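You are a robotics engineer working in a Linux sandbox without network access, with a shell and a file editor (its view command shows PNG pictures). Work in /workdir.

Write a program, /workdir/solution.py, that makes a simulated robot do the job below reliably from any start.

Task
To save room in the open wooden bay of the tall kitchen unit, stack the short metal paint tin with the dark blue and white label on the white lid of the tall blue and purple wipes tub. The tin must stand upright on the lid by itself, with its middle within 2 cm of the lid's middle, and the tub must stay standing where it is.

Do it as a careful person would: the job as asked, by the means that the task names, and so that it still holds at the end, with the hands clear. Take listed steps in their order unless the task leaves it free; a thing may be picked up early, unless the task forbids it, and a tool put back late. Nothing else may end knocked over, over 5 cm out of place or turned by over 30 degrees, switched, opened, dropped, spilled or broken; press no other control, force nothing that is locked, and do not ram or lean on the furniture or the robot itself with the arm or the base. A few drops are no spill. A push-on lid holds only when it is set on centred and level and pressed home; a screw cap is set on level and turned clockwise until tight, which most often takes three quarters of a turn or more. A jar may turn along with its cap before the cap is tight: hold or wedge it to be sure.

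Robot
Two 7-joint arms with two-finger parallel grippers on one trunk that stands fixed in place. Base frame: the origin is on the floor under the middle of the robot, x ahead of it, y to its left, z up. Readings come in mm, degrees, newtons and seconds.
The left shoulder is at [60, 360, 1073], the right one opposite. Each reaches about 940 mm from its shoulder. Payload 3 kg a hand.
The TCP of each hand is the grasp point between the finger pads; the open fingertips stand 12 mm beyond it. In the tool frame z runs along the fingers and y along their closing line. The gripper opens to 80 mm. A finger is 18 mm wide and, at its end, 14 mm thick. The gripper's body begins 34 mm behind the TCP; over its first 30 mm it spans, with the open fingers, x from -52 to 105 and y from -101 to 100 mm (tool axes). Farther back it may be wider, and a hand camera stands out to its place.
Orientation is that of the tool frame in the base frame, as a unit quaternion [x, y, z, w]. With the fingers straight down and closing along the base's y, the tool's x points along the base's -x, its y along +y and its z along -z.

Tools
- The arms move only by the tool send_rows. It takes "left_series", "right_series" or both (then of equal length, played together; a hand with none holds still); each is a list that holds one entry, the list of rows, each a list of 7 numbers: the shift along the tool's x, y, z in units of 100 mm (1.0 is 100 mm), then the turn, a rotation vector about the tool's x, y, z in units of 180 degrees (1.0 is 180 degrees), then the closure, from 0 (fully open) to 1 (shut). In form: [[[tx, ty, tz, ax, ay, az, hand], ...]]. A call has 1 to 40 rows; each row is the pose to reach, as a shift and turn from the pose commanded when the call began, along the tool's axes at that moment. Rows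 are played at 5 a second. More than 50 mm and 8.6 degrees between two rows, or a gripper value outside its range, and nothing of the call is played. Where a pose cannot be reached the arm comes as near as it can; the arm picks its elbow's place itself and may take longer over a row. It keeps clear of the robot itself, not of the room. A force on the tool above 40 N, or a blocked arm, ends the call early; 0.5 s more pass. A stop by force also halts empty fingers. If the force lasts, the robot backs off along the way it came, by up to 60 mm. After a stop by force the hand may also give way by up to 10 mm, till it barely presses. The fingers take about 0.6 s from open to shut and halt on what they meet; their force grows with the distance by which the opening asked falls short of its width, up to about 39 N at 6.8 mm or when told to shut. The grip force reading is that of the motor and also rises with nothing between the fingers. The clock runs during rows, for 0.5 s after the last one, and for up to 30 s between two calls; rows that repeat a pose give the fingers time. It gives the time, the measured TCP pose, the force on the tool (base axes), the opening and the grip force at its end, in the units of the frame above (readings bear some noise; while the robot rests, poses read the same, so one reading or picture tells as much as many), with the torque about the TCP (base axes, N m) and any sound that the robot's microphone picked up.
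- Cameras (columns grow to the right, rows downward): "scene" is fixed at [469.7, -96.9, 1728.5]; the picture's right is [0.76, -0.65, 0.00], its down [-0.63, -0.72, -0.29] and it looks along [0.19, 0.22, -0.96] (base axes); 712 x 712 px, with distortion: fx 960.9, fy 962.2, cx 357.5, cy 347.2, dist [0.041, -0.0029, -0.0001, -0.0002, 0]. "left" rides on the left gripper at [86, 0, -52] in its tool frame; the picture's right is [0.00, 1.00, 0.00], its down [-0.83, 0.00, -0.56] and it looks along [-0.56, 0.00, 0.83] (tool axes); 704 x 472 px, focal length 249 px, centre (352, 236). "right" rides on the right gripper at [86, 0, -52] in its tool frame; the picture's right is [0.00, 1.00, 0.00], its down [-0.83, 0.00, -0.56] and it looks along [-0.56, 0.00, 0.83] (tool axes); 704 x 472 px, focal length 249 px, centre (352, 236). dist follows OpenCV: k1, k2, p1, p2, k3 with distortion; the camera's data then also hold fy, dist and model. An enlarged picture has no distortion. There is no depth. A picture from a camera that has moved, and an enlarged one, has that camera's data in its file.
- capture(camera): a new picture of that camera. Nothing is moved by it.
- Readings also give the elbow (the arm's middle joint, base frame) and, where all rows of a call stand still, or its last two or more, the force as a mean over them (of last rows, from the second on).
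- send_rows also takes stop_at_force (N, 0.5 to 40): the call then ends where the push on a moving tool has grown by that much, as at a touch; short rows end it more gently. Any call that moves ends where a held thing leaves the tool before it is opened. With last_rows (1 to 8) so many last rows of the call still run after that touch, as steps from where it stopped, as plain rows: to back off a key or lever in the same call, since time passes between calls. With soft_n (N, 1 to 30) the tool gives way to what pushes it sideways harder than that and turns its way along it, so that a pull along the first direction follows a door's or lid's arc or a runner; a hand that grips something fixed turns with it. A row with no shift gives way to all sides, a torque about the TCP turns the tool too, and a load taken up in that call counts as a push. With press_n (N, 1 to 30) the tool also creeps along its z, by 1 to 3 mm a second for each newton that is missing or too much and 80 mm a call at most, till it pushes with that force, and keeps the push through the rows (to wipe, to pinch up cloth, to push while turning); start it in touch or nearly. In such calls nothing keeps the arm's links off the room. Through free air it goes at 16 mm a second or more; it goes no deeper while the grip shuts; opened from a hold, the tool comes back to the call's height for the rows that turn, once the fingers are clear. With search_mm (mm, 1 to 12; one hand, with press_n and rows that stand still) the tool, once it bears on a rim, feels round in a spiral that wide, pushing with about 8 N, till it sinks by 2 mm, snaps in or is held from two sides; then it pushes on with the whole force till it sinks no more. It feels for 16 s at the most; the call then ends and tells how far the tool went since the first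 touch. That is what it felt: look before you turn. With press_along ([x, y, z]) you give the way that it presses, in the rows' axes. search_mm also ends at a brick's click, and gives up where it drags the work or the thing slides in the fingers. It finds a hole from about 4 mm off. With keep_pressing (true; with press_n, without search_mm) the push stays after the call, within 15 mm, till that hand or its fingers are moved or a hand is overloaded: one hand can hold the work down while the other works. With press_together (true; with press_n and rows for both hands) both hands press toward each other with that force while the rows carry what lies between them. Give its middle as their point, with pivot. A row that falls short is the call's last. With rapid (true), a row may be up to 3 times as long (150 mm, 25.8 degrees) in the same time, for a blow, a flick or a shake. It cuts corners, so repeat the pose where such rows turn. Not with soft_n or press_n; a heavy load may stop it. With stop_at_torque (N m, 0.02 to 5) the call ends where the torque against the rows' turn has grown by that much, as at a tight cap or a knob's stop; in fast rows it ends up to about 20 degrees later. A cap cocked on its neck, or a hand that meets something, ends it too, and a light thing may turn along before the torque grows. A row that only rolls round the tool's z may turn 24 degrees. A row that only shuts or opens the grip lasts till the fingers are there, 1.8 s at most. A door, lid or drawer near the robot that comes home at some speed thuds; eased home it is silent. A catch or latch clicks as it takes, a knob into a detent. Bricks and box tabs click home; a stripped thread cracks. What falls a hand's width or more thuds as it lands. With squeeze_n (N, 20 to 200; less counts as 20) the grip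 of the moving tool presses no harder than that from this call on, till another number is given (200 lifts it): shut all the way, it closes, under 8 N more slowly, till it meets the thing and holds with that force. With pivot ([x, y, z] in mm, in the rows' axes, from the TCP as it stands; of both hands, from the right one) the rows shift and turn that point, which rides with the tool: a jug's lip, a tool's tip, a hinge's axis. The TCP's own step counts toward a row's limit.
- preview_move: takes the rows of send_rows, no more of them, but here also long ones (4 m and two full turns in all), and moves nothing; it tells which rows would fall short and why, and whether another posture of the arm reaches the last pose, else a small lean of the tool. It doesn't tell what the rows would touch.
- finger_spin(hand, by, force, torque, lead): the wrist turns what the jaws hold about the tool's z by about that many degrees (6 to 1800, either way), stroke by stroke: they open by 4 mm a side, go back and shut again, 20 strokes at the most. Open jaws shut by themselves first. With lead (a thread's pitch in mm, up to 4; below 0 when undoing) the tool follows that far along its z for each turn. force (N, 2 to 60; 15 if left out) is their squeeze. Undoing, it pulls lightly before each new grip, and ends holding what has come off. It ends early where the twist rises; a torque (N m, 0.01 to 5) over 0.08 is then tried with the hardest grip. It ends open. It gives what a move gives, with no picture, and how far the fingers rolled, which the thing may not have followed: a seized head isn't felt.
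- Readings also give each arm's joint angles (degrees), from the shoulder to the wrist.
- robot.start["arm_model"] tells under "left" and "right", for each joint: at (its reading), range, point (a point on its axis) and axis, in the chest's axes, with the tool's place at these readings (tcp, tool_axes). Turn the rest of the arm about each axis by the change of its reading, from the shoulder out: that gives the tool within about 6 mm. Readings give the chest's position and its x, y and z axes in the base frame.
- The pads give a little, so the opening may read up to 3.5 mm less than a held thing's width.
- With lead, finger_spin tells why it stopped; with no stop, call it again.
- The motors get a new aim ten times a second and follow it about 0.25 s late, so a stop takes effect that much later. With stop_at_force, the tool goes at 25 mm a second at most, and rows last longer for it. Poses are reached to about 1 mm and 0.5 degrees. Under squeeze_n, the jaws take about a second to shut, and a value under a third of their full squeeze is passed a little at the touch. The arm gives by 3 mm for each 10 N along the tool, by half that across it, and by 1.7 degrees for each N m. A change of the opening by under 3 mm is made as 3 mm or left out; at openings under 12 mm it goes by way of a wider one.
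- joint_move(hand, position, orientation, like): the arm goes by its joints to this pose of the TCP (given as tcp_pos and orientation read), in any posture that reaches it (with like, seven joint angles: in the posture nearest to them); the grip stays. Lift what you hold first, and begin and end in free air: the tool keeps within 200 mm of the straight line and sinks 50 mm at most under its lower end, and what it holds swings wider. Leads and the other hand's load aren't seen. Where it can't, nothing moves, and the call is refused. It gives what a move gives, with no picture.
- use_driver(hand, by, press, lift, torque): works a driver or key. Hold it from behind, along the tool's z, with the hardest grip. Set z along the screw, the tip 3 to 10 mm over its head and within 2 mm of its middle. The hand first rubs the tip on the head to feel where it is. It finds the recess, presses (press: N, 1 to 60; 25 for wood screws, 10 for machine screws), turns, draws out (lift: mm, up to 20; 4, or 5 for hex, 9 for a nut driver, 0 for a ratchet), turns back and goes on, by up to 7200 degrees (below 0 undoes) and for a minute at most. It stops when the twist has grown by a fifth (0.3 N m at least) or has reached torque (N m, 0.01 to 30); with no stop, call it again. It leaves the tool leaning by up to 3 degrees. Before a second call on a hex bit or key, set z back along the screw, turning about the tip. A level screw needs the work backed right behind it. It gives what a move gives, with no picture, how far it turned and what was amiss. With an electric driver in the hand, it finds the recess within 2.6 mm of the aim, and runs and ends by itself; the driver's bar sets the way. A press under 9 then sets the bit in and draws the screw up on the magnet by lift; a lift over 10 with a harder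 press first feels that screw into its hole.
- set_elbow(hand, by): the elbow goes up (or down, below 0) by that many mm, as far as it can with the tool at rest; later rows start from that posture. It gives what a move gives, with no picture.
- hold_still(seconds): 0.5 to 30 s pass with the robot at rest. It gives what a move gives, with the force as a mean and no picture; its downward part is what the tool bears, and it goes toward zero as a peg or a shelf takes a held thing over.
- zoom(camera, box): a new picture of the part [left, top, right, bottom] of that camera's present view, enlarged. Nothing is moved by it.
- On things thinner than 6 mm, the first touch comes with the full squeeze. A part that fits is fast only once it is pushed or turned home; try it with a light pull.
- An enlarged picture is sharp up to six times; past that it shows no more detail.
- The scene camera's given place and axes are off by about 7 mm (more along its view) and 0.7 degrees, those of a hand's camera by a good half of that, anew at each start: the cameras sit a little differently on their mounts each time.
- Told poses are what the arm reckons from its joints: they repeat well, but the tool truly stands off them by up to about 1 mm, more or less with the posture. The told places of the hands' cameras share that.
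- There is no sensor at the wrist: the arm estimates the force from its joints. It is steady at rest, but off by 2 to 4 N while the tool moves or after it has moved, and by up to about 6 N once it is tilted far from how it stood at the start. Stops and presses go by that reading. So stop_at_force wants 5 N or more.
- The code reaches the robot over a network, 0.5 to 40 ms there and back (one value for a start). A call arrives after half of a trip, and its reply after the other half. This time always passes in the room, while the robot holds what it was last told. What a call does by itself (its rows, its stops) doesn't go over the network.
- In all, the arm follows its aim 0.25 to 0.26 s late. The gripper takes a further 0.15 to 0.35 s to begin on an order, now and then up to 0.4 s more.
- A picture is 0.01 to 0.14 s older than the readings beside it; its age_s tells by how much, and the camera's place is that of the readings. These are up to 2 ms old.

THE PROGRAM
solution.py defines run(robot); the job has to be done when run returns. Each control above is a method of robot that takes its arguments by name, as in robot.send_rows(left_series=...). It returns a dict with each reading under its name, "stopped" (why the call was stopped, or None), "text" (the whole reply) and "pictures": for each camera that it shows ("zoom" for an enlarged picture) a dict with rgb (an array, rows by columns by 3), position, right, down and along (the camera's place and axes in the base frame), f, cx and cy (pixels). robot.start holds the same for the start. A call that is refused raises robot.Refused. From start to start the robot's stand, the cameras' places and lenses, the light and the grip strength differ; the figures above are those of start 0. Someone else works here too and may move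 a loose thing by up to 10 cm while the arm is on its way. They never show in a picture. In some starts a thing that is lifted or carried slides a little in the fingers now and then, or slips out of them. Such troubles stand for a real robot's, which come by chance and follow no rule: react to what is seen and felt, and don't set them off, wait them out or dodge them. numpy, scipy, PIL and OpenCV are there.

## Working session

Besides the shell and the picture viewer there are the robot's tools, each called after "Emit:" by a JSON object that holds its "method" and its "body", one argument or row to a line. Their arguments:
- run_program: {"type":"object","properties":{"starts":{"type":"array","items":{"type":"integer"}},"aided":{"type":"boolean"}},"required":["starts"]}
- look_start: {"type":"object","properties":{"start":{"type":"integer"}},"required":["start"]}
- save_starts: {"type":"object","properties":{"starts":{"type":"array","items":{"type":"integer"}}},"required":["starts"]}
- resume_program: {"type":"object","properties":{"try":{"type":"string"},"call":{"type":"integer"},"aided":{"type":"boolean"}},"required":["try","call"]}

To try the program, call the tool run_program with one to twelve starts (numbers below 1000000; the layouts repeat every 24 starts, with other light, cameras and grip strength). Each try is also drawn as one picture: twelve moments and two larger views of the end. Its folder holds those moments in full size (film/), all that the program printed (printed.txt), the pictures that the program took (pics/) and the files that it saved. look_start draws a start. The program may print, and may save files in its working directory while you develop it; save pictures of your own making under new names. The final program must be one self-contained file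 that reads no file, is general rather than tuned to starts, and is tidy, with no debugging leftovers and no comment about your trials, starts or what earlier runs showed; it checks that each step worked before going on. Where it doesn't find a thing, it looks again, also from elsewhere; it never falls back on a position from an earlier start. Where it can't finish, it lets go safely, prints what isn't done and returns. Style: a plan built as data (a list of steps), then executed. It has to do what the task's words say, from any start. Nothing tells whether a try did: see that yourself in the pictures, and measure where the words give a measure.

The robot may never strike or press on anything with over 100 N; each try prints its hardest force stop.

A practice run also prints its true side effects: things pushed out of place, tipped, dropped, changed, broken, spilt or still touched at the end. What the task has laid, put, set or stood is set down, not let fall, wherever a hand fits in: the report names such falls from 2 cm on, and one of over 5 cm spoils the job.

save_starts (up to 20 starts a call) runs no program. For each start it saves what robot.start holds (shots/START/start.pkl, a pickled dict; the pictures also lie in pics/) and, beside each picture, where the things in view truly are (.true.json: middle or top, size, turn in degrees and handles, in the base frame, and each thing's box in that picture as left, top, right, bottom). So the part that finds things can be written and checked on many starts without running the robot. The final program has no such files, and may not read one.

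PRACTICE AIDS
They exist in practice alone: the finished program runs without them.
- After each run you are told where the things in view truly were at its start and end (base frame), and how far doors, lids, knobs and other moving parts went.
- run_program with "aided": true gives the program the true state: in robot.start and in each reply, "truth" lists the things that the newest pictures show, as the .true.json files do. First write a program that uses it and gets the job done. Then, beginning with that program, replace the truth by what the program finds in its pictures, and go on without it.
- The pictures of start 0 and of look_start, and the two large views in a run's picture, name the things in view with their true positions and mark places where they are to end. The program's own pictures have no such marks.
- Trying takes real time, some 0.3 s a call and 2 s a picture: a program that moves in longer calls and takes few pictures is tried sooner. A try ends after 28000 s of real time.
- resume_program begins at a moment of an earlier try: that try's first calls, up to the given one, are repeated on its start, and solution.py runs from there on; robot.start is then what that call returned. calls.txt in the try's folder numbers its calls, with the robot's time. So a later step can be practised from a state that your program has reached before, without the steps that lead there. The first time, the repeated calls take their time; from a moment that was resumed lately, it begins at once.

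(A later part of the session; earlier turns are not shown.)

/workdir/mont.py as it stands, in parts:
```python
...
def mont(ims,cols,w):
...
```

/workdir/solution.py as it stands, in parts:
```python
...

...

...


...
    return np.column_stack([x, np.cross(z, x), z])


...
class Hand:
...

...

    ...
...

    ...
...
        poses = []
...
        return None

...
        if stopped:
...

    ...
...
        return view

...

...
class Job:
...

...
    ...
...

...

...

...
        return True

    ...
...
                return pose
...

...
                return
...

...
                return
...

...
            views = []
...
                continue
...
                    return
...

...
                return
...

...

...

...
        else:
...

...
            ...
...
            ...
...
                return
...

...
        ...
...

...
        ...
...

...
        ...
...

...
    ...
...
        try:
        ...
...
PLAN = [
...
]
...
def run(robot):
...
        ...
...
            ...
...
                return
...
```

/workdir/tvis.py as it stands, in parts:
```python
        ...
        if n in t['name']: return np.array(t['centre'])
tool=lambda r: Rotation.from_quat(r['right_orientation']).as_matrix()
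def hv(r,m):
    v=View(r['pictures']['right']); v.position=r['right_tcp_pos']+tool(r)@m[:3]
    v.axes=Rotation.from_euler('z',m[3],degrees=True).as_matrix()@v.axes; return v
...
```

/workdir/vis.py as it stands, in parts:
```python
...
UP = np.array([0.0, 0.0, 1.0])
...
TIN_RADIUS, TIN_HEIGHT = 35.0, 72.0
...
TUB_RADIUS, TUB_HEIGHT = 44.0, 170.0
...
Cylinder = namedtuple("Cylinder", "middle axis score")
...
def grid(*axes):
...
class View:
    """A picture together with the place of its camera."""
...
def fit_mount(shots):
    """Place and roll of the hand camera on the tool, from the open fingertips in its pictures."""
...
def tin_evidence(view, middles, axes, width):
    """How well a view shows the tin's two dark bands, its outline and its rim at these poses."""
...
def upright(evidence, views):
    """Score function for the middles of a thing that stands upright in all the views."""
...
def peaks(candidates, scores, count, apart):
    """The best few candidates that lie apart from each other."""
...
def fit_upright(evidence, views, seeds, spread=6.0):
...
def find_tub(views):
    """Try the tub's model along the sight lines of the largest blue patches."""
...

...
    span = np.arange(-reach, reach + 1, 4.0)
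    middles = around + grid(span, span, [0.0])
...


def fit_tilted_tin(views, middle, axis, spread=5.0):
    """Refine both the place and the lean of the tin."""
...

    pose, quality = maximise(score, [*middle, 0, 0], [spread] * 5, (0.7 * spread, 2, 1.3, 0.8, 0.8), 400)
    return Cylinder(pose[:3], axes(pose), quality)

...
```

```bash
cd /workdir; cat runs/008*/log.txt
```

```text
[710, -25, 804] {'stopped': None, 'text': 'every row is in reach', 'every row is in reach': '', 'pictures': {}}
[810, -25, 804] {'stopped': None, 'text': 'every row is in reach', 'every row is in reach': '', 'pictures': {}}
[900, -25, 804] {'stopped': None, 'text': 'right hand would fall short: row 2 (row 2: the arm is stretched; short by 106.0 mm and 0.0 degrees; no clear posture reaches the last pose from here)', 'right hand would fall short': 'row 2 (row 2: the arm is stretched; short by 106.0 mm and 0.0 degrees; no clear posture reaches the last pose from here)', 'pictures': {}}
[780, -25, 804] -90 18 every row is in reach
[810, -25, 804] -135 24 every row is in reach
[760, 80, 990] -90 18 every row is in reach
[790, 80, 990] -90 28 right hand would fall short: row 2 (row 2: the arm is stretched; short by 8.0 mm and 0.0 degrees; no clear posture reaches the last pose from here; it
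down -90 every row is in reach
down -110 every row is in reach
down -130 every row is in reach
up 90 right hand would fall short: row 7 (row 7: joint 7 at its end (1 is at the shoulder); short by 0.0 mm and 8.0 degrees; another posture of the arm reaches the last pose)
up2 90 every row is in reach
up 70 right hand would fall short: row 7, 8 (row 7: joint 7 at its end (1 is at the shoulder); short by 1.0 mm and 21.0 degrees; another posture of the arm reaches the last pose)
up2 70 every row is in reach
up 50 every row is in reach
up2 50 every row is in reach
```

```bash
cd /workdir
cat > ctl.py <<'E'


# ---------------------------------------------------------------- the arm

Pose = namedtuple("Pose", "position axes")


class Setback(Exception):
    """A step did not have the result that it should have."""


def shifted(pose, by):
    return Pose(pose.position + by, pose.axes)


def backed_off(pose, distance):
    return shifted(pose, -distance * pose.axes[:, 2])


def heading(degrees):
    return np.array([np.cos(np.radians(degrees)), np.sin(np.radians(degrees)), 0.0])


def leaning(toward, lean, axis=UP):
    """Tool axes with the fingers against an axis, then leant over to the camera's side, `toward`."""
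    cos, sin = np.cos(np.radians(lean)), np.sin(np.radians(lean))
    x, z = toward * cos - axis * sin, -toward * sin - axis * cos
    return np.column_stack([x, np.cross(z, x), z])


def level_distance(a, b):
    return float(np.linalg.norm((a - b)[:2]))


class Hand:
    """The right arm with its gripper and camera."""

    def __init__(self, robot):
        self.robot = robot
        self.readings = robot.start
        self.closure = 0.0
        self.mount_shots = []
        self.mount = None

    @property
    def pose(self):
        return Pose(np.array(self.readings["right_tcp_pos"], float),
                    Rotation.from_quat(self.readings["right_orientation"]).as_matrix())

    @property
    def width(self):
        return self.readings["right_grip_width"]

    def rows(self, poses):
        here = self.pose
        return [[*((pose.position - here.position) @ here.axes / 100).tolist(),
                 *(Rotation.from_matrix(here.axes.T @ pose.axes).as_rotvec() / np.pi).tolist(),
                 self.closure] for pose in poses]

    def reaches(self, *poses):
        try:
            return "fall short" not in self.robot.preview_move(right_series=[self.rows(poses)])["text"]
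        except self.robot.Refused:
            return False

    def try_move(self, *goals, step=30.0, **options):
        """Go through the goals on straight lines; returns why the arm stopped early, or None."""
        poses = []
        for start, goal in zip((self.pose, *goals), goals):
            shift = goal.position - start.position
            turn = Rotation.from_matrix(goal.axes @ start.axes.T).as_rotvec(degrees=True)
            count = int(np.ceil(max(np.linalg.norm(shift) / step, np.linalg.norm(turn) / 7, 1)))
            poses += [Pose(start.position + share * shift,
                           Rotation.from_rotvec(share * turn, degrees=True).as_matrix() @ start.axes)
                      for share in np.arange(1, count + 1) / count]
        for first in range(0, len(poses), 24):
            self.readings = self.robot.send_rows(right_series=[self.rows(poses[first:first + 24])], **options)
            if self.readings["stopped"]:
                return self.readings["stopped"]
        return None

    def move(self, *goals, **options):
        stopped = self.try_move(*goals, **options)
        if stopped:
            raise Setback(stopped)
        if np.linalg.norm(self.pose.position - goals[-1].position) > 6:
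            raise Setback("the arm fell short")

    def set_grip(self, closure):
        self.closure = closure
        self.readings = self.robot.send_rows(right_series=[[[0.0] * 6 + [closure]] * 2])

    def view(self, picture):
        """The view of a picture just taken, corrected for how the camera sits on its mount."""
        view, pose = View(picture), self.pose
        if self.width > FULLY_OPEN and len(self.mount_shots) < 3:
            self.mount_shots.append((View(picture), pose.axes))
            self.mount, _ = fit_mount(self.mount_shots)
        if self.mount is not None:
            view.position = pose.position + pose.axes @ self.mount[:3]
            view.axes = Rotation.from_euler("z", self.mount[3], degrees=True).as_matrix() @ view.axes
        return view

    def look(self):
        return self.view(self.robot.capture(camera="right")["pictures"]["right"])


# ---------------------------------------------------------------- the job

FULLY_OPEN = 79.0
SURE, LIKELY = 0.38, 0.27     # fit scores: to find a thing anew, to confirm it where it is expected
OPEN_SIDE = -90.0             # heading from the tub into the bay, the side of the working arm
BACK_OFF = 65.0               # from the grip to where the fingers are clear of the tin
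OVER_LID = 18.0               # gap under the tin while it is carried over the lid
LOW_THINGS = 35.0             # height kept free for what else lies on the shelf
CENTRED = 12.0                # largest accepted distance between the middles of tin and lid

# Where to look from: TCP from the tub's middle, heading of the camera's side, lean.
OUTLOOKS = [
    [((-95, -115, 175), -160, 10), ((-10, -165, 180), -90, 18)],
    [((-70, -230, 200), -175, 5), ((50, -240, 220), -110, 8)],
]

# Points on and in the gripper's body and the wrist, in the tool frame.
HAND_POINTS = np.vstack([
    grid(np.linspace(-52, 105, 12), np.linspace(-101, 101, 15), (-34, -55, -75, -100)),
    grid(np.linspace(-60, 60, 7), np.linspace(-60, 60, 7), (-130, -160, -200, -250))])


class Job:
    """What is known of the bay, and the steps that act on it."""

    def __init__(self, robot):
        self.robot = robot
        self.hand = Hand(robot)
        self.tub = self.tin = None
        self.left_limit = None    # the hand stays short of the tub's far side, where the wall may be
        self.grasp = None         # pose in which the tin is taken
        self.in_hand = None       # the held tin in the tool frame
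        self.way_up = []          # poses from the grasp to the carrying height

    @property
    def shelf(self):
        return self.tub.middle[2] - TUB_HEIGHT / 2

    @property
    def goal(self):
        """Middle of the tin when it stands centred on the lid."""
        return self.tub.middle + UP * (TUB_HEIGHT + TIN_HEIGHT) / 2

    def room(self, pose):
        """Least gap between hand and tub, wall or shelf, at a pose and on the way back from it."""
        points = np.vstack([HAND_POINTS @ pose.axes.T + backed_off(pose, back).position
                            for back in (0, BACK_OFF / 2, BACK_OFF)])
        off = points - self.tub.middle
        to_tub = np.maximum(np.hypot(off[:, 0], off[:, 1]) - TUB_RADIUS, off[:, 2] - TUB_HEIGHT / 2)
        return min(to_tub.min(), self.left_limit - points[:, 1].max(),
                   points[:, 2].min() - self.shelf - LOW_THINGS)

    def confirm_tub(self, views):
        """Measure the tub again, wherever it stands now; tells whether it was seen."""
        tub = fit_upright(tub_evidence, views, [self.tub.middle])
        if tub.score < SURE:
            tub = find_standing(tub_evidence, views, self.tub.middle, 130)
        if tub.score >= SURE:
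            self.tub = tub
        return tub.score >= SURE

    def holds_tin(self, view):
        """Check the hold by the opening and by sight, and note how the tin sits in the fingers."""
        if self.in_hand is None or abs(self.hand.width - 2 * TIN_RADIUS) > 5:
            return False
        pose = self.hand.pose
        tin = find_held_tin(view, pose, self.in_hand)
        if tin.score < LIKELY:
            return False
        self.note_hold(tin)
        return True

    def note_hold(self, tin):
        pose = self.hand.pose
        self.tin = tin
        self.in_hand = Cylinder((tin.middle - pose.position) @ pose.axes, tin.axis @ pose.axes, tin.score)

    def placing_pose(self):
        """Pose that stands the held tin on the lid's middle, with the hand on the open side."""
        lean = np.degrees(np.arctan2(-self.in_hand.axis[0], -self.in_hand.axis[2]))
        for extra in (0, 3, 6):
            axes = leaning(heading(OPEN_SIDE), lean + extra)
            pose = Pose(self.goal - axes @ self.in_hand.middle, axes)
            if self.room(pose) > 0:
                return pose
        raise Setback("there is no room for the hand over the lid")

    def lower_onto(self, pose):
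        """Come down to a pose till the held tin is felt to stand."""
        for beyond in (6, 6, 9, 12):
            stopped = self.hand.try_move(shifted(pose, -beyond * UP), step=2.0, stop_at_force=5)
            if stopped and "force" not in stopped:
                raise Setback(stopped)
            if stopped and self.hand.pose.position[2] < pose.position[2] + 5:
                return
        raise Setback("the tin did not come to rest at the expected height")

    def locate_tub(self):
        if self.hand.width < FULLY_OPEN:
            self.hand.set_grip(0.0)
        for camera in ("right", "scene", "left"):
            picture = self.robot.capture(camera=camera)["pictures"][camera]
            tub = find_tub([self.hand.view(picture) if camera == "right" else View(picture)])
            if tub.score >= SURE:
                self.tub = tub
                return
        self.hand.move(shifted(self.hand.pose, np.array([-25.0, 0.0, 10.0])))
        raise Setback("the tub is not in sight")

    def survey(self):
        for outlook in OUTLOOKS:
            views = []
            for offset, side, lean in outlook:
                self.hand.move(Pose(self.tub.middle + offset, leaning(heading(side), lean)))
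                views.append(self.hand.look())
            if not (self.confirm_tub(views) or self.confirm_tub(views[-1:])):
                continue
            self.left_limit = max(self.left_limit or -np.inf, self.tub.middle[1] + TUB_RADIUS)
            on_shelf = self.goal - UP * TUB_HEIGHT + 120 * heading(OPEN_SIDE)
            for around, reach in ((self.goal, 44), (on_shelf, 260), (on_shelf + 30 * UP, 260)):
                self.tin = find_standing(tin_evidence, views, around, reach)
                if self.tin.score >= SURE:
                    return
        raise Setback("tin and tub are not both seen standing")

    def choose_grasp(self):
        options = []
        for side, lean in grid(np.arange(-180, -29, 10), (18, 23, 28)):
            depth = min(18, (30 - TIN_RADIUS * np.sin(np.radians(lean))) / np.cos(np.radians(lean)))
            pose = Pose(self.tin.middle + UP * (TIN_HEIGHT / 2 - depth), leaning(heading(side), lean))
            room = self.room(pose)
            if room > -2:
                options.append((min(room, 8) - 0.03 * abs(side - OPEN_SIDE) - 0.1 * lean, pose))
        for _, pose in sorted(options, key=lambda option: -option[0]):
            if self.hand.reaches(backed_off(pose, BACK_OFF), pose):
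                self.grasp = pose
                return
        raise Setback("no clear grasp of the tin is in reach")

    def line_up(self):
        hover = backed_off(self.grasp, BACK_OFF)
        above = backed_off(hover, max(self.goal[2] - hover.position[2], 0))
        self.hand.move(*([above] if self.hand.reaches(above) else []), hover)
        view = self.hand.look()
        tin = fit_upright(tin_evidence, [view], [self.tin.middle], 4.0)
        change = tin.middle - self.tin.middle
        if tin.score < LIKELY or np.linalg.norm(change) > 10:
            raise Setback("the tin is no longer where it was seen")
        self.tin, self.grasp = tin, shifted(self.grasp, change)
        self.confirm_tub([view])
        if self.room(self.grasp) < -5:
            raise Setback("there is no longer room for the grasp")
        self.hand.move(backed_off(self.grasp, BACK_OFF - 15))

    def grip(self):
        self.hand.move(self.grasp, stop_at_force=9)
        self.hand.set_grip(1.0)
        if abs(self.hand.width - 2 * TIN_RADIUS) > 3.5:
            raise Setback(f"the jaws closed to {self.hand.width:.0f} mm, which is not the tin's width")
        self.note_hold(self.tin)

    def lift(self):
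        """Rise beside the tub, drawing off it and in from the shelf's edge."""
        start, off = self.hand.pose, self.tin.middle - self.goal
        rise, distance = OVER_LID - off[2], np.hypot(off[0], off[1])
        self.way_up = [start]
        if distance < TUB_RADIUS:
            self.way_up.append(shifted(start, rise * UP))
        else:
            bearing = (np.degrees(np.arctan2(off[1], off[0])) + 270) % 360 - 270
            touching = TUB_RADIUS + TIN_RADIUS
            first = (bearing, max(distance, touching + 8), LOW_THINGS + 5)
            last = (max(bearing, OPEN_SIDE + 12), touching + 28, rise)
            for angle, radius, height in np.linspace(first, last, 4):
                self.way_up.append(shifted(start, radius * heading(angle) - off * (1, 1, 0) + height * UP))
        self.hand.move(*self.way_up[1:], step=20.0)
        if not self.holds_tin(self.hand.look()):
            raise Setback("the tin is not in the fingers")

    def carry(self):
        """Bring the tin over the lid, correcting till one picture shows it centred there."""
        for _ in range(4):
            over = shifted(self.placing_pose(), OVER_LID * UP)
            lacking = over.position[2] - self.hand.pose.position[2]
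            if lacking > 4:
                self.hand.move(shifted(self.hand.pose, lacking * UP), step=15.0)
            self.hand.move(over, step=15.0)
            view = self.hand.look()
            if not self.holds_tin(view):
                raise Setback("the tin is not in the fingers")
            if not self.confirm_tub([view]):
                raise Setback("the tub is no longer seen")
            if level_distance(self.tin.middle, self.goal) < 4:
                return
        raise Setback("the tin does not stay centred over the lid")

    def set_down(self):
        self.lower_onto(shifted(self.hand.pose, self.goal - self.tin.middle))
        if not self.holds_tin(self.hand.look()) or np.linalg.norm(self.tin.middle - self.goal) > CENTRED:
            raise Setback("the tin is not seen resting on the lid's middle")

    def let_go(self):
        self.hand.set_grip(0.0)
        if self.hand.width < FULLY_OPEN:
            self.hand.set_grip(0.0)
        if self.hand.width < 2 * TIN_RADIUS + 5:
            raise Setback("the jaws did not open")
        self.in_hand = None
        self.hand.move(backed_off(self.hand.pose, BACK_OFF), step=12.0)

    def check_stack(self):
        views = [self.hand.look()]
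        self.hand.move(shifted(self.hand.pose, np.array([-40.0, -110.0, 30.0])))
        views.append(self.hand.look())
        if not self.confirm_tub(views):
            raise Setback("the tub is not seen standing")
        self.tin = find_standing(tin_evidence, views, self.goal, 44)
        if self.tin.score < SURE or abs(self.tin.middle[2] - self.goal[2]) > 8:
            raise Setback("the tin is not seen standing on the lid")
        off = level_distance(self.tin.middle, self.goal)
        if off > CENTRED:
            raise Setback(f"the tin stands {off:.0f} mm off the lid's middle")
        print(f"The tin stands upright on the lid, {off:.1f} mm from its middle.")

    def put_back(self):
        """Stand the held tin on the lid if it is over it, else where it was taken from."""
        if level_distance(self.tin.middle, self.goal) < TUB_RADIUS / 2:
            self.lower_onto(shifted(self.hand.pose, UP * (self.goal - self.tin.middle)))
            return
        start, height = self.way_up[0], self.hand.pose.position[2]
        way_down = [pose for pose in self.way_up[:0:-1] if pose.position[2] < height + OVER_LID]
        if way_down:
            self.hand.move(*way_down, step=20.0)
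        self.hand.try_move(shifted(start, -5 * UP), step=3.0, stop_at_force=7)

    def recover(self):
        """Leave the hand empty, open and clear of things, with the tin set down if it was held."""
        try:
            if self.in_hand is not None and self.holds_tin(self.hand.look()):
                self.put_back()
        except Setback as setback:
            print(f"put the tin down: {setback}")
        self.in_hand = None
        self.hand.set_grip(0.0)
        if self.grasp is not None:
            self.grasp = None
            clear = backed_off(self.hand.pose, BACK_OFF)
            self.hand.try_move(backed_off(clear, max(self.goal[2] - clear.position[2], 0)), step=15.0)


PLAN = [
    ("locate the tub", Job.locate_tub),
    ("survey the bay", Job.survey),
    ("choose a grasp", Job.choose_grasp),
    ("line up over the tin", Job.line_up),
    ("grip the tin", Job.grip),
    ("lift the tin", Job.lift),
    ("carry it over the lid", Job.carry),
    ("set it down on the lid", Job.set_down),
    ("let go", Job.let_go),
    ("draw back and check the stack", Job.check_stack),
]
MOST_SETBACKS = 10


def run(robot):
    """Execute the plan; after a setback, free the hand and go on from a fresh look at the bay."""
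    job, index, setbacks = Job(robot), 0, 0
    while index < len(PLAN):
        name, step = PLAN[index]
        try:
            step(job)
            index += 1
        except (Setback, robot.Refused) as setback:
            print(f"{name}: {setback}")
            job.recover()
            setbacks += 1
            if setbacks == MOST_SETBACKS:
                print(f"Not done: the tin is not stacked on the tub's middle; gave up at '{name}'.")
                return
            index = 0 if job.tub is None else 1
E
python3 - <<'E'
s=open('vis.py').read()
a=s.index("def find_standing_tin"); b=s.index("def fit_tilted_tin")
s=s[:a]+'''def find_standing(evidence, views, around, reach):
    """Search the level of a given middle for an upright thing."""
    span = np.arange(-reach, reach + 1, 4.0)
    middles = around + grid(span, span, [0.0])
    return fit_upright(evidence, views, peaks(middles, upright(evidence, views)(middles, 3), 4, 12), 3.0)


'''+s[b:]+'''

def find_held_tin(view, pose, before):
    """Find the tin between the fingers, where it may have slid or swung since it was seen before."""
    slides = grid(np.arange(-18.0, 19.0, 3.0), np.arange(-32.0, 33.0, 8.0), np.arange(-9.0, 31.0, 3.0))
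    swings = Rotation.from_euler("y", slides[:, 1:2], degrees=True)
    middles = pose.position + (swings.apply(before.middle) + slides * (1, 0, 1)) @ pose.axes.T
    axes = swings.apply(before.axis) @ pose.axes.T
    best = tin_evidence(view, middles, axes, 2.5).argmax()
    return fit_tilted_tin([view], middles[best], axes[best], 3.0)
'''
s=s.replace("(4, 3, 2, 1.3, 0.8, 0.8)","(0.7 * spread, 2, 1.3, 0.8, 0.8)")
open('vis.py','w').write(s)
E
sed -i 's/find_standing_tin(/find_standing(tin_evidence,/' tvis.py
cat > dev_tail.py <<'E'


# ---- dev harness
import pickle as _pk
_run=run
class _Proxy:
    def __init__(s,r): s._r=r; s.start=r.start; s.Refused=r.Refused; s.log=[]; s.q=dict(r.start); s.T={}; s.tag='start'; s.f=open('log.txt','w'); s.note(r.start)
    def note(s,r):
        s.q={**s.q,**r}
        T=r.get('truth') or []
        for t in (T['things'] if isinstance(T,dict) else T): s.T[t['name']]=t
        if r.get('pictures'): s.log.append((s.tag,s.q))
    def __getattr__(s,n):
        def call(**k):
            r=getattr(s._r,n)(**k); s.note(r)
            if n=='send_rows': print('   ',r['time'],r['right_tcp_pos'],r['right_ft_force'],r['right_grip_width'],r['right_joint angles'],(r['stopped'] or '')[:70],file=s.f)
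            return r
        return call
def _wrap(name,fn):
    def step(job):
        P=job.robot; P.tag=name
        try: fn(job)
        finally:
            f=lambda c: c and (c.middle.round(1).tolist(),c.axis.round(2).tolist(),round(c.score,2))
            print(name,'tin',f(job.tin),'tub',f(job.tub),'TRUE',[(t['centre'],t['tilt'],t['yaw']) for n,t in P.T.items() if 'tin' in n or 'tub' in n],file=P.f)
    return step
PLAN[:]=[(s[0],_wrap(s[0],s[1]),*s[2:]) for s in PLAN]
def _prelude(P): pass
def run(robot):
    P=_Proxy(robot)
    try:
        _prelude(P); P.start=dict(P.q); _run(P)
    finally:
        P.f.close(); _pk.dump(P.log,open('log.pkl','wb'))
E
cat > build.sh <<'E'
#!/bin/sh
# build.sh [extra dev files...]
cat vis.py ctl.py "$@" > solution.py && python3 -c "import solution"
E
chmod +x build.sh; ./build.sh dev_tail.py
```

```text
(no output)
```

Emit:
{"method": "run_program", "body": {
  "starts": [0,15,16,31],
  "aided": true
}}

```text
start 0: the program ran to its end; ended at 28 s after 23 calls; force stops 0; side effects: none; picture: runs/009_start0/film.png
truly, at the start (base frame, mm): touch up paint tin middle [710.0, -25.0, 786.0], turned 0.0 degrees; wipes tub middle [720.0, 80.0, 835.0], turned -110.0 degrees; tape roll middle [720.0, -150.0, 766.0], turned 0.0 degrees; edging coil middle [750.0, -310.0, 760.0], turned 0.0 degrees
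truly, at the end (base frame, mm): touch up paint tin middle [720.0, 79.0, 956.0], turned 0.0 degrees; wipes tub middle [720.0, 80.0, 835.0], turned -110.0 degrees; tape roll middle [720.0, -150.0, 766.0], turned 0.0 degrees; mitre glue pot middle [880.0, -200.0, 792.0], turned 0.0 degrees; edging coil middle [750.0, -310.0, 760.0], turned 0.0 degrees
truly, parts that move: oven base door turns from 0 (shut) to 105 (open) degrees: 0 at the start, 0 to 0 on the way, 0 at the end
The tin stands upright on the lid, 0.4 mm from its middle.

start 15: the program ran to its end; ended at 27 s after 23 calls; force stops 0; side effects: none; picture: runs/009_start15/film.png
truly, at the start (base frame, mm): touch up paint tin middle [660.0, -25.0, 786.0], turned 0.0 degrees; wipes tub middle [670.0, 80.0, 835.0], turned -110.0 degrees; tape roll middle [670.0, -150.0, 766.0], turned 0.0 degrees; edging coil middle [700.0, -310.0, 760.0], turned 0.0 degrees; mitre glue pot middle [830.0, -200.0, 792.0], turned 0.0 degrees
truly, at the end (base frame, mm): touch up paint tin middle [671.0, 82.0, 956.0], turned 0.0 degrees; wipes tub middle [670.0, 80.0, 835.0], turned -110.0 degrees; tape roll middle [670.0, -150.0, 766.0], turned 0.0 degrees; mitre glue pot middle [830.0, -200.0, 792.0], turned 0.0 degrees; edging coil middle [700.0, -310.0, 760.0], turned 0.0 degrees
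truly, parts that move: oven base door turns from 0 (shut) to 105 (open) degrees: 0 at the start, 0 to 0 on the way, 0 at the end
The tin stands upright on the lid, 0.7 mm from its middle.

start 16: the program ran to its end; ended at 48 s after 38 calls; force stops 0; side effects: none; picture: runs/009_start16/film.png
truly, at the start (base frame, mm): touch up paint tin middle [660.0, -25.0, 786.0], turned 0.0 degrees; wipes tub middle [670.0, 80.0, 835.0], turned -110.0 degrees; edging coil middle [700.0, -310.0, 760.0], turned 0.0 degrees; tape roll middle [670.0, -150.0, 766.0], turned 0.0 degrees
truly, at the end (base frame, mm): touch up paint tin middle [670.0, 82.0, 956.0], turned 1.0 degrees; wipes tub middle [670.0, 80.0, 835.0], turned -110.0 degrees; tape roll middle [670.0, -150.0, 766.0], turned 0.0 degrees; mitre glue pot middle [830.0, -200.0, 792.0], turned 0.0 degrees; edging coil middle [700.0, -310.0, 760.0], turned 0.0 degrees
truly, parts that move: oven base door turns from 0 (shut) to 105 (open) degrees: 0 at the start, 0 to 0 on the way, 0 at the end
lift the tin: stopped in row 7 (right hand): the held thing left the tool; the commanded pose is now the measured one
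The tin stands upright on the lid, 1.0 mm from its middle.

start 31: the program ran to its end; ended at 28 s after 23 calls; force stops 0; side effects: none; picture: runs/009_start31/film.png
truly, at the start (base frame, mm): touch up paint tin middle [660.0, -75.0, 786.0], turned 0.0 degrees; wipes tub middle [670.0, 30.0, 835.0], turned -110.0 degrees; edging coil middle [700.0, -360.0, 760.0], turned 0.0 degrees; tape roll middle [670.0, -200.0, 766.0], turned 0.0 degrees
truly, at the end (base frame, mm): touch up paint tin middle [671.0, 31.0, 956.0], turned 0.0 degrees; wipes tub middle [670.0, 30.0, 835.0], turned -110.0 degrees; tape roll middle [670.0, -200.0, 766.0], turned 0.0 degrees; mitre glue pot middle [830.0, -250.0, 792.0], turned 0.0 degrees; edging coil middle [700.0, -360.0, 760.0], turned 0.0 degrees
truly, parts that move: oven base door turns from 0 (shut) to 105 (open) degrees: 0 at the start, 0 to 0 on the way, 0 at the end
The tin stands upright on the lid, 0.7 mm from its middle.
```

```bash
cd /workdir; cut -c1-230 runs/009_start16/log.txt; cat > showlog.py <<'E'
import pickle,sys,cv2
from mont import mont
log=pickle.load(open(sys.argv[1]+'/log.pkl','rb'))
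ims=[]
for i in map(int,sys.argv[2].split(',')):
    tag,r=log[i]; p=r['pictures']; p=p.get('right') or list(p.values())[0]
    im=p['rgb'][:,:,::-1].copy(); cv2.putText(im,f'{i} {tag}',(10,30),0,.8,(0,255,255),2); ims.append(im)
cv2.imwrite('dbg/a.png',mont(ims,int(sys.argv[3]),int(sys.argv[4])))
E
python3 showlog.py runs/009_start16 2,3,5,7,-3,-1 3 520
```

```text
locate the tub tin None tub ([673.1, 79.2, 831.7], [0.0, 0.0, 1.0], 0.58) TRUE [([660.0, -25.0, 786.0], 0, 0.0), ([670.0, 80.0, 835.0], 0, -110.0)]
    3.2 [577.4, -35.6, 1005.8] [0.9, 1.1, -0.6] 80.0 [18.8, 10.6, 14.1, 118.1, -6.8, 42.2, 17.0] 
    6.5 [663.5, -85.8, 1013.4] [0.8, 1.5, -0.8] 80.0 [-0.6, 21.2, 24.1, 103.4, 10.5, 50.6, -74.9] 
survey the bay tin ([660.1, -25.3, 787.7], [0.0, 0.0, 1.0], 0.51) tub ([671.4, 80.3, 833.8], [0.0, 0.0, 1.0], 0.54) TRUE [([660.0, -25.0, 786.0], 0, 0.0), ([670.0, 80.0, 835.0], 0, -110.0)]
choose a grasp tin ([660.1, -25.3, 787.7], [0.0, 0.0, 1.0], 0.51) tub ([671.4, 80.3, 833.8], [0.0, 0.0, 1.0], 0.54) TRUE [([660.0, -25.0, 786.0], 0, 0.0), ([670.0, 80.0, 835.0], 0, -110.0)]
    10.6 [660.5, -45.2, 865.8] [1.0, 1.1, -0.6] 80.0 [5.2, 36.5, 22.0, 104.0, 6.7, 34.7, -72.5] 
    11.5 [659.4, -40.1, 851.7] [1.8, 0.2, -0.8] 80.0 [6.1, 38.3, 21.6, 103.4, 5.9, 33.4, -72.4] 
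line up over the tin tin ([659.6, -24.1, 785.2], [0.0, 0.0, 1.0], 0.57) tub ([670.6, 80.2, 836.0], [0.0, 0.0, 1.0], 0.49) TRUE [([660.0, -25.0, 786.0], 0, 0.0), ([670.0, 80.0, 835.0], 0, -110.0)]
    14.1 [659.6, -24.9, 802.8] [0.2, 1.2, -0.2] 80.0 [8.6, 44.8, 20.3, 100.5, 4.6, 29.5, -71.0] 
    15.9 [659.4, -24.6, 803.1] [-0.1, 1.2, 0.2] 70.0 [8.7, 44.8, 20.3, 100.5, 4.6, 29.5, -70.9] 
grip the tin tin ([659.6, -24.1, 785.2], [0.0, 0.0, 1.0], 0.57) tub ([670.6, 80.2, 836.0], [0.0, 0.0, 1.0], 0.49) TRUE [([660.0, -25.0, 786.0], 0, 0.0), ([670.0, 80.0, 835.0], 0, -110.0)]
    17.9 [674.7, -25.9, 911.6] [0.4, 1.8, -0.8] 0.0 [6.6, 35.2, 22.2, 98.5, 5.5, 40.8, -69.3] stopped in row 7 (right hand): the held thing left the tool; the comma
lift the tin tin ([659.6, -24.1, 785.2], [0.0, 0.0, 1.0], 0.57) tub ([670.6, 80.2, 836.0], [0.0, 0.0, 1.0], 0.49) TRUE [([640.0, -27.0, 786.0], 0, 1.0), ([670.0, 80.0, 835.0], 0, -110.0)]
    19.7 [675.0, -25.8, 911.7] [0.4, 1.9, -0.9] 80.0 [6.6, 35.2, 22.2, 98.4, 5.4, 40.9, -69.2] 
    21.2 [674.2, -46.2, 972.7] [1.4, -0.9, -0.4] 80.0 [3.6, 28.5, 23.4, 99.1, 7.2, 47.1, -70.3] 
    23.7 [575.6, -34.8, 1011.8] [-0.1, 1.1, -1.9] 80.0 [22.4, 9.6, 10.6, 118.3, -6.0, 42.4, 17.0] 
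    26.5 [661.5, -84.8, 1015.6] [0.8, 2.2, -0.5] 80.0 [3.0, 20.5, 20.0, 103.2, 13.2, 51.7, -76.3] 
survey the bay tin ([640.1, -26.7, 787.3], [0.0, 0.0, 1.0], 0.49) tub ([670.8, 80.1, 834.1], [0.0, 0.0, 1.0], 0.56) TRUE [([640.0, -27.0, 786.0], 0, 1.0), ([670.0, 80.0, 835.0], 0, -110.0)]
choose a grasp tin ([640.1, -26.7, 787.3], [0.0, 0.0, 1.0], 0.49) tub ([670.8, 80.1, 834.1], [0.0, 0.0, 1.0], 0.56) TRUE [([640.0, -27.0, 786.0], 0, 1.0), ([670.0, 80.0, 835.0], 0, -110.0)]
    29.9 [640.1, -46.8, 866.7] [0.8, 0.5, 0.1] 80.0 [7.9, 33.1, 19.5, 108.7, 10.8, 32.8, -74.8] 
    30.8 [639.3, -42.0, 852.2] [0.4, 1.8, 0.3] 80.0 [8.5, 35.1, 19.4, 108.1, 10.3, 31.5, -75.0] 
line up over the tin tin ([639.7, -26.4, 785.8], [0.0, 0.0, 1.0], 0.61) tub ([670.3, 80.0, 836.0], [0.0, 0.0, 1.0], 0.51) TRUE [([640.0, -27.0, 786.0], 0, 1.0), ([670.0, 80.0, 835.0], 0, -110.0)]
    33.4 [639.6, -26.3, 803.0] [0.9, 0.8, -0.3] 80.0 [10.9, 41.8, 18.3, 105.2, 9.1, 27.4, -73.7] 
    35.2 [639.9, -26.8, 803.1] [0.7, 0.7, -0.8] 70.0 [10.8, 41.8, 18.3, 105.2, 9.1, 27.4, -73.7] 
grip the tin tin ([639.7, -26.4, 785.8], [0.0, 0.0, 1.0], 0.61) tub ([670.3, 80.0, 836.0], [0.0, 0.0, 1.0], 0.51) TRUE [([640.0, -27.0, 786.0], 0, 1.0), ([670.0, 80.0, 835.0], 0, -110.0)]
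    38.0 [693.4, -24.5, 991.6] [1.5, 0.8, -4.0] 70.0 [8.9, 31.4, 19.4, 90.7, 7.9, 52.0, -69.4] 
lift the tin tin ([693.3, -25.7, 975.8], [0.0, -0.02, 1.0], 0.69) tub ([670.3, 80.0, 836.0], [0.0, 0.0, 1.0], 0.51) TRUE [([694.0, -25.0, 975.0], 0, 1.0), ([670.0, 80.0, 835.0], 0, -110.0)]
    40.3 [669.7, 80.7, 990.6] [1.1, 0.5, -3.1] 70.0 [18.8, 37.5, 19.1, 81.4, 3.1, 53.2, -58.6] 
carry it over the lid tin ([669.6, 79.5, 974.8], [-0.0, 0.0, 1.0], 0.69) tub ([669.5, 81.0, 835.0], [0.0, 0.0, 1.0], 0.54) TRUE [([671.0, 80.0, 974.0], 1, 1.0), ([670.0, 80.0, 835.0], 0, -110.0)]
    43.4 [669.2, 82.5, 973.5] [0.8, 0.7, -1.0] 70.0 [20.2, 38.4, 17.4, 82.1, 4.3, 51.4, -59.5] stopped in row 12 (right hand): the force on the tool changed by as mu
set it down on the lid tin ([669.2, 81.2, 957.6], [-0.0, -0.0, 1.0], 0.69) tub ([669.5, 81.0, 835.0], [0.0, 0.0, 1.0], 0.54) TRUE [([670.0, 82.0, 957.0], 1, 1.0), ([670.0, 80.0, 835.0], 0, -110.0)]
    45.0 [669.3, 82.5, 973.6] [0.9, 0.6, 1.3] 80.0 [20.2, 38.4, 17.3, 82.1, 4.3, 51.4, -59.5] 
    46.7 [669.2, 63.2, 1035.3] [0.8, 0.7, -1.5] 80.0 [18.1, 32.9, 18.0, 81.7, 5.3, 57.5, -60.1] 
let go tin ([669.2, 81.2, 957.6], [-0.0, -0.0, 1.0], 0.69) tub ([669.5, 81.0, 835.0], [0.0, 0.0, 1.0], 0.54) TRUE [([670.0, 82.0, 956.0], 0, 1.0), ([670.0, 80.0, 835.0], 0, -110.0)]
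    48.3 [629.1, -46.6, 1065.1] [0.9, 1.5, -0.3] 80.0 [8.1, 14.7, 18.9, 103.7, 12.7, 55.3, -70.7] 
draw back and check the stack tin ([670.0, 82.0, 955.9], [0.0, 0.0, 1.0], 0.6) tub ([670.2, 81.1, 834.0], [0.0, 0.0, 1.0], 0.52) TRUE [([670.0, 82.0, 956.0], 0, 1.0), ([670.0, 80.0, 835.0], 0, -110.0)]
```

View /workdir/dbg/a.png

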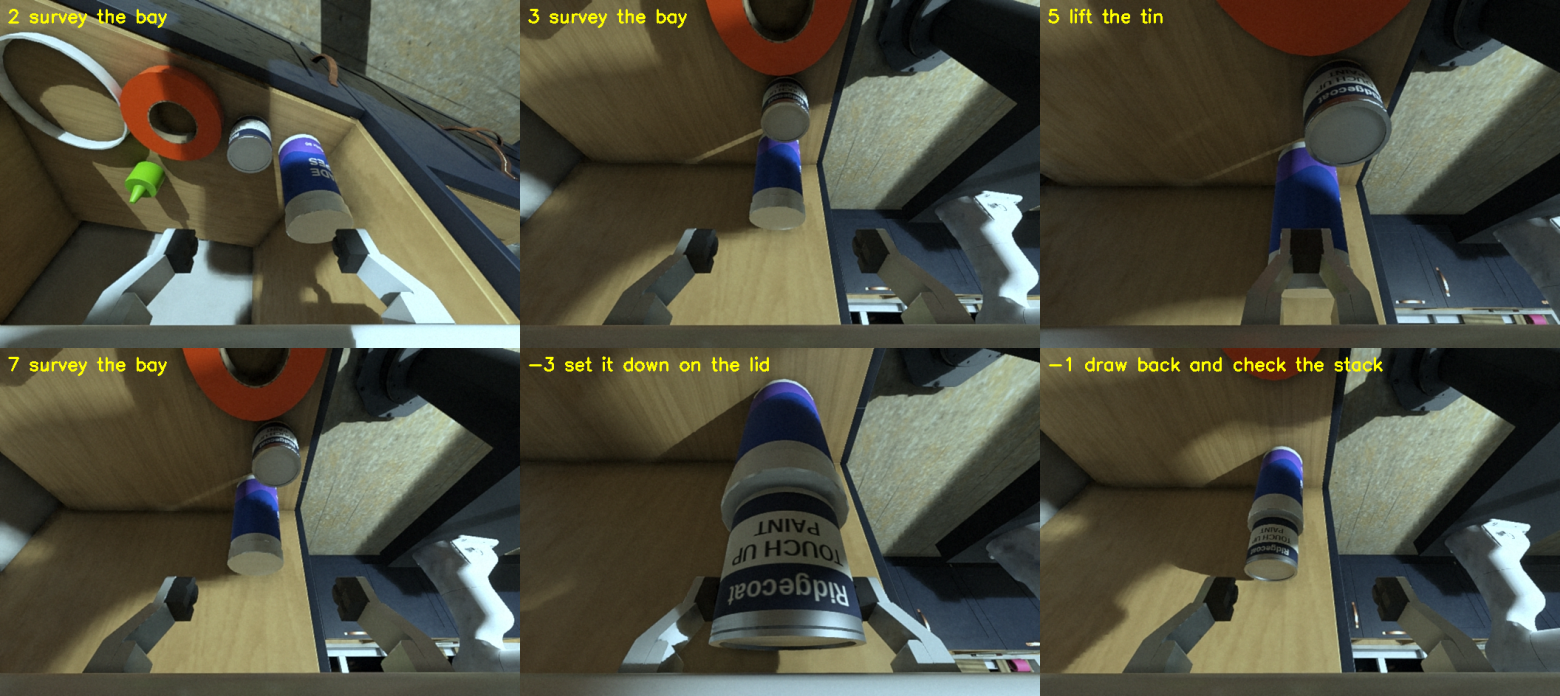

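```bash
cd /workdir; ./build.sh; cp solution.py v1.py
```

```text
(no output)
```

Emit:
{"method": "run_program", "body": {
  "starts": [100,101,102,103,104,105,106,107,108,109,110,111]
}}

```text
start 100: the program ran to its end; ended at 28 s after 23 calls; force stops 0; side effects: none; picture: runs/010_start100/film.png
truly, at the start (base frame, mm): touch up paint tin middle [660.0, -75.0, 786.0], turned 0.0 degrees; wipes tub middle [670.0, 30.0, 835.0], turned -110.0 degrees; edging coil middle [700.0, -360.0, 760.0], turned 0.0 degrees; tape roll middle [670.0, -200.0, 766.0], turned 0.0 degrees; mitre glue pot middle [830.0, -250.0, 792.0], turned 0.0 degrees
truly, at the end (base frame, mm): touch up paint tin middle [670.0, 32.0, 956.0], turned 0.0 degrees; wipes tub middle [670.0, 30.0, 835.0], turned -110.0 degrees; tape roll middle [670.0, -200.0, 766.0], turned 0.0 degrees; mitre glue pot middle [830.0, -250.0, 792.0], turned 0.0 degrees; edging coil middle [700.0, -360.0, 760.0], turned 0.0 degrees
truly, parts that move: oven base door turns from 0 (shut) to 105 (open) degrees: 0 at the start, 0 to 0 on the way, 0 at the end
The tin stands upright on the lid, 0.6 mm from its middle.

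start 101: the program ran to its end; ended at 67 s after 53 calls; force stops 0; side effects: none; picture: runs/010_start101/film.png
truly, at the start (base frame, mm): touch up paint tin middle [660.0, -25.0, 786.0], turned 0.0 degrees; wipes tub middle [670.0, 80.0, 835.0], turned -110.0 degrees; tape roll middle [670.0, -150.0, 766.0], turned 0.0 degrees; edging coil middle [700.0, -310.0, 760.0], turned 0.0 degrees; mitre glue pot middle [830.0, -200.0, 792.0], turned 0.0 degrees
truly, at the end (base frame, mm): touch up paint tin middle [670.0, 82.0, 956.0], turned -1.0 degrees; wipes tub middle [670.0, 80.0, 835.0], turned -110.0 degrees; tape roll middle [670.0, -150.0, 766.0], turned 0.0 degrees; edging coil middle [700.0, -310.0, 760.0], turned 0.0 degrees
truly, parts that move: oven base door turns from 0 (shut) to 105 (open) degrees: 0 at the start, 0 to 0 on the way, 0 at the end
lift the tin: stopped in row 5 (right hand): the held thing left the tool; the commanded pose is now the measured one
lift the tin: stopped in row 6 (right hand): the held thing left the tool; the commanded pose is now the measured one
The tin stands upright on the lid, 1.5 mm from its middle.

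start 102: the program ran to its end; ended at 29 s after 23 calls; force stops 0; side effects: none; picture: runs/010_start102/film.png
truly, at the start (base frame, mm): touch up paint tin middle [710.0, -25.0, 786.0], turned 0.0 degrees; wipes tub middle [720.0, 80.0, 835.0], turned -110.0 degrees
truly, at the end (base frame, mm): touch up paint tin middle [720.0, 83.0, 956.0], turned 0.0 degrees; wipes tub middle [720.0, 80.0, 835.0], turned -110.0 degrees; tape roll middle [720.0, -150.0, 766.0], turned 0.0 degrees; mitre glue pot middle [880.0, -200.0, 792.0], turned 0.0 degrees; edging coil middle [750.0, -310.0, 760.0], turned 0.0 degrees
truly, parts that move: oven base door turns from 0 (shut) to 105 (open) degrees: 0 at the start, 0 to 0 on the way, 0 at the end
The tin stands upright on the lid, 1.2 mm from its middle.

start 103: the program ran to its end; ended at 27 s after 23 calls; force stops 0; side effects: none; picture: runs/010_start103/film.png
truly, at the start (base frame, mm): touch up paint tin middle [660.0, -75.0, 786.0], turned 0.0 degrees; wipes tub middle [670.0, 30.0, 835.0], turned -110.0 degrees; tape roll middle [670.0, -200.0, 766.0], turned 0.0 degrees; mitre glue pot middle [830.0, -250.0, 792.0], turned 0.0 degrees; edging coil middle [700.0, -360.0, 760.0], turned 0.0 degrees
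truly, at the end (base frame, mm): touch up paint tin middle [670.0, 31.0, 956.0], turned 0.0 degrees; wipes tub middle [670.0, 30.0, 835.0], turned -110.0 degrees; tape roll middle [670.0, -200.0, 766.0], turned 0.0 degrees; mitre glue pot middle [830.0, -250.0, 792.0], turned 0.0 degrees; edging coil middle [700.0, -360.0, 760.0], turned 0.0 degrees
truly, parts that move: oven base door turns from 0 (shut) to 105 (open) degrees: 0 at the start, 0 to 0 on the way, 0 at the end
The tin stands upright on the lid, 0.2 mm from its middle.

start 104: the program ran to its end; ended at 27 s after 23 calls; force stops 0; side effects: none; picture: runs/010_start104/film.png
truly, at the start (base frame, mm): touch up paint tin middle [660.0, -25.0, 786.0], turned 0.0 degrees; wipes tub middle [670.0, 80.0, 835.0], turned -110.0 degrees; tape roll middle [670.0, -150.0, 766.0], turned 0.0 degrees; edging coil middle [700.0, -310.0, 760.0], turned 0.0 degrees
truly, at the end (base frame, mm): touch up paint tin middle [670.0, 81.0, 956.0], turned 0.0 degrees; wipes tub middle [670.0, 80.0, 835.0], turned -110.0 degrees; tape roll middle [670.0, -150.0, 766.0], turned 0.0 degrees; mitre glue pot middle [830.0, -200.0, 792.0], turned 0.0 degrees; edging coil middle [700.0, -310.0, 760.0], turned 0.0 degrees
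truly, parts that move: oven base door turns from 0 (shut) to 105 (open) degrees: 0 at the start, 0 to 0 on the way, 0 at the end
The tin stands upright on the lid, 0.2 mm from its middle.

start 105: the program ran to its end; ended at 69 s after 55 calls; force stops 0; side effects: none; picture: runs/010_start105/film.png
truly, at the start (base frame, mm): touch up paint tin middle [710.0, -25.0, 786.0], turned 0.0 degrees; wipes tub middle [720.0, 80.0, 835.0], turned -110.0 degrees; tape roll middle [720.0, -150.0, 766.0], turned 0.0 degrees; edging coil middle [750.0, -310.0, 760.0], turned 0.0 degrees
truly, at the end (base frame, mm): touch up paint tin middle [720.0, 80.0, 956.0], turned 0.0 degrees; wipes tub middle [720.0, 80.0, 835.0], turned -110.0 degrees; tape roll middle [720.0, -150.0, 766.0], turned 0.0 degrees; edging coil middle [750.0, -310.0, 760.0], turned 0.0 degrees
truly, parts that move: oven base door turns from 0 (shut) to 105 (open) degrees: 0 at the start, 0 to 0 on the way, 0 at the end
carry it over the lid: stopped in row 1 (right hand): the held thing left the tool; the commanded pose is now the measured one
lift the tin: stopped in row 4 (right hand): the held thing left the tool; the commanded pose is now the measured one
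The tin stands upright on the lid, 0.7 mm from its middle.

start 106: the program ran to its end; ended at 27 s after 23 calls; force stops 0; side effects: none; picture: runs/010_start106/film.png
truly, at the start (base frame, mm): touch up paint tin middle [660.0, -75.0, 786.0], turned 0.0 degrees; wipes tub middle [670.0, 30.0, 835.0], turned -110.0 degrees; tape roll middle [670.0, -200.0, 766.0], turned 0.0 degrees; edging coil middle [700.0, -360.0, 760.0], turned 0.0 degrees; mitre glue pot middle [830.0, -250.0, 792.0], turned 0.0 degrees
truly, at the end (base frame, mm): touch up paint tin middle [670.0, 31.0, 956.0], turned 0.0 degrees; wipes tub middle [670.0, 30.0, 835.0], turned -110.0 degrees; tape roll middle [670.0, -200.0, 766.0], turned 0.0 degrees; mitre glue pot middle [830.0, -250.0, 792.0], turned 0.0 degrees; edging coil middle [700.0, -360.0, 760.0], turned 0.0 degrees
truly, parts that move: oven base door turns from 0 (shut) to 105 (open) degrees: 0 at the start, 0 to 0 on the way, 0 at the end
The tin stands upright on the lid, 0.8 mm from its middle.

start 107: the program ran to its end; ended at 28 s after 23 calls; force stops 0; side effects: none; picture: runs/010_start107/film.png
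truly, at the start (base frame, mm): touch up paint tin middle [660.0, -25.0, 786.0], turned 0.0 degrees; wipes tub middle [670.0, 80.0, 835.0], turned -110.0 degrees
truly, at the end (base frame, mm): touch up paint tin middle [671.0, 81.0, 956.0], turned 0.0 degrees; wipes tub middle [670.0, 80.0, 835.0], turned -110.0 degrees; tape roll middle [670.0, -150.0, 766.0], turned 0.0 degrees; mitre glue pot middle [830.0, -200.0, 792.0], turned 0.0 degrees; edging coil middle [700.0, -310.0, 760.0], turned 0.0 degrees
truly, parts that move: oven base door turns from 0 (shut) to 105 (open) degrees: 0 at the start, 0 to 0 on the way, 0 at the end
The tin stands upright on the lid, 0.4 mm from its middle.

start 108: the program ran to its end; ended at 28 s after 23 calls; force stops 0; side effects: none; picture: runs/010_start108/film.png
truly, at the start (base frame, mm): touch up paint tin middle [710.0, -25.0, 786.0], turned 0.0 degrees; wipes tub middle [720.0, 80.0, 835.0], turned -110.0 degrees; tape roll middle [720.0, -150.0, 766.0], turned 0.0 degrees; edging coil middle [750.0, -310.0, 760.0], turned 0.0 degrees
truly, at the end (base frame, mm): touch up paint tin middle [721.0, 81.0, 956.0], turned 0.0 degrees; wipes tub middle [720.0, 80.0, 835.0], turned -110.0 degrees; tape roll middle [720.0, -150.0, 766.0], turned 0.0 degrees; mitre glue pot middle [880.0, -200.0, 792.0], turned 0.0 degrees; edging coil middle [750.0, -310.0, 760.0], turned 0.0 degrees
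truly, parts that move: oven base door turns from 0 (shut) to 105 (open) degrees: 0 at the start, 0 to 0 on the way, 0 at the end
The tin stands upright on the lid, 0.9 mm from its middle.

start 109: the program ran to its end; ended at 28 s after 23 calls; force stops 0; side effects: none; picture: runs/010_start109/film.png
truly, at the start (base frame, mm): touch up paint tin middle [660.0, -75.0, 786.0], turned 0.0 degrees; wipes tub middle [670.0, 30.0, 835.0], turned -110.0 degrees; tape roll middle [670.0, -200.0, 766.0], turned 0.0 degrees; edging coil middle [700.0, -360.0, 760.0], turned 0.0 degrees; mitre glue pot middle [830.0, -250.0, 792.0], turned 0.0 degrees
truly, at the end (base frame, mm): touch up paint tin middle [671.0, 32.0, 956.0], turned 1.0 degrees; wipes tub middle [670.0, 30.0, 835.0], turned -110.0 degrees; tape roll middle [670.0, -200.0, 766.0], turned 0.0 degrees; mitre glue pot middle [830.0, -250.0, 792.0], turned 0.0 degrees; edging coil middle [700.0, -360.0, 760.0], turned 0.0 degrees
truly, parts that move: oven base door turns from 0 (shut) to 105 (open) degrees: 0 at the start, 0 to 0 on the way, 0 at the end
The tin stands upright on the lid, 0.8 mm from its middle.

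start 110: the program ran to its end; ended at 28 s after 23 calls; force stops 0; side effects: none; picture: runs/010_start110/film.png
truly, at the start (base frame, mm): touch up paint tin middle [660.0, -25.0, 786.0], turned 0.0 degrees; wipes tub middle [670.0, 80.0, 835.0], turned -110.0 degrees; tape roll middle [670.0, -150.0, 766.0], turned 0.0 degrees; edging coil middle [700.0, -310.0, 760.0], turned 0.0 degrees; mitre glue pot middle [830.0, -200.0, 792.0], turned 0.0 degrees
truly, at the end (base frame, mm): touch up paint tin middle [670.0, 80.0, 956.0], turned 0.0 degrees; wipes tub middle [670.0, 80.0, 835.0], turned -110.0 degrees; tape roll middle [670.0, -150.0, 766.0], turned 0.0 degrees; mitre glue pot middle [830.0, -200.0, 792.0], turned 0.0 degrees; edging coil middle [700.0, -310.0, 760.0], turned 0.0 degrees
truly, parts that move: oven base door turns from 0 (shut) to 105 (open) degrees: 0 at the start, 0 to 0 on the way, 0 at the end
The tin stands upright on the lid, 0.6 mm from its middle.

start 111: the program ran to its end; ended at 28 s after 23 calls; force stops 0; side effects: none; picture: runs/010_start111/film.png
truly, at the start (base frame, mm): touch up paint tin middle [660.0, -25.0, 786.0], turned 0.0 degrees; wipes tub middle [670.0, 80.0, 835.0], turned -110.0 degrees; tape roll middle [670.0, -150.0, 766.0], turned 0.0 degrees
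truly, at the end (base frame, mm): touch up paint tin middle [670.0, 82.0, 956.0], turned 0.0 degrees; wipes tub middle [670.0, 80.0, 835.0], turned -110.0 degrees; tape roll middle [670.0, -150.0, 766.0], turned 0.0 degrees; mitre glue pot middle [830.0, -200.0, 792.0], turned 0.0 degrees; edging coil middle [700.0, -310.0, 760.0], turned 0.0 degrees
truly, parts that move: oven base door turns from 0 (shut) to 105 (open) degrees: 0 at the start, 0 to 0 on the way, 0 at the end
The tin stands upright on the lid, 1.9 mm from its middle.
```

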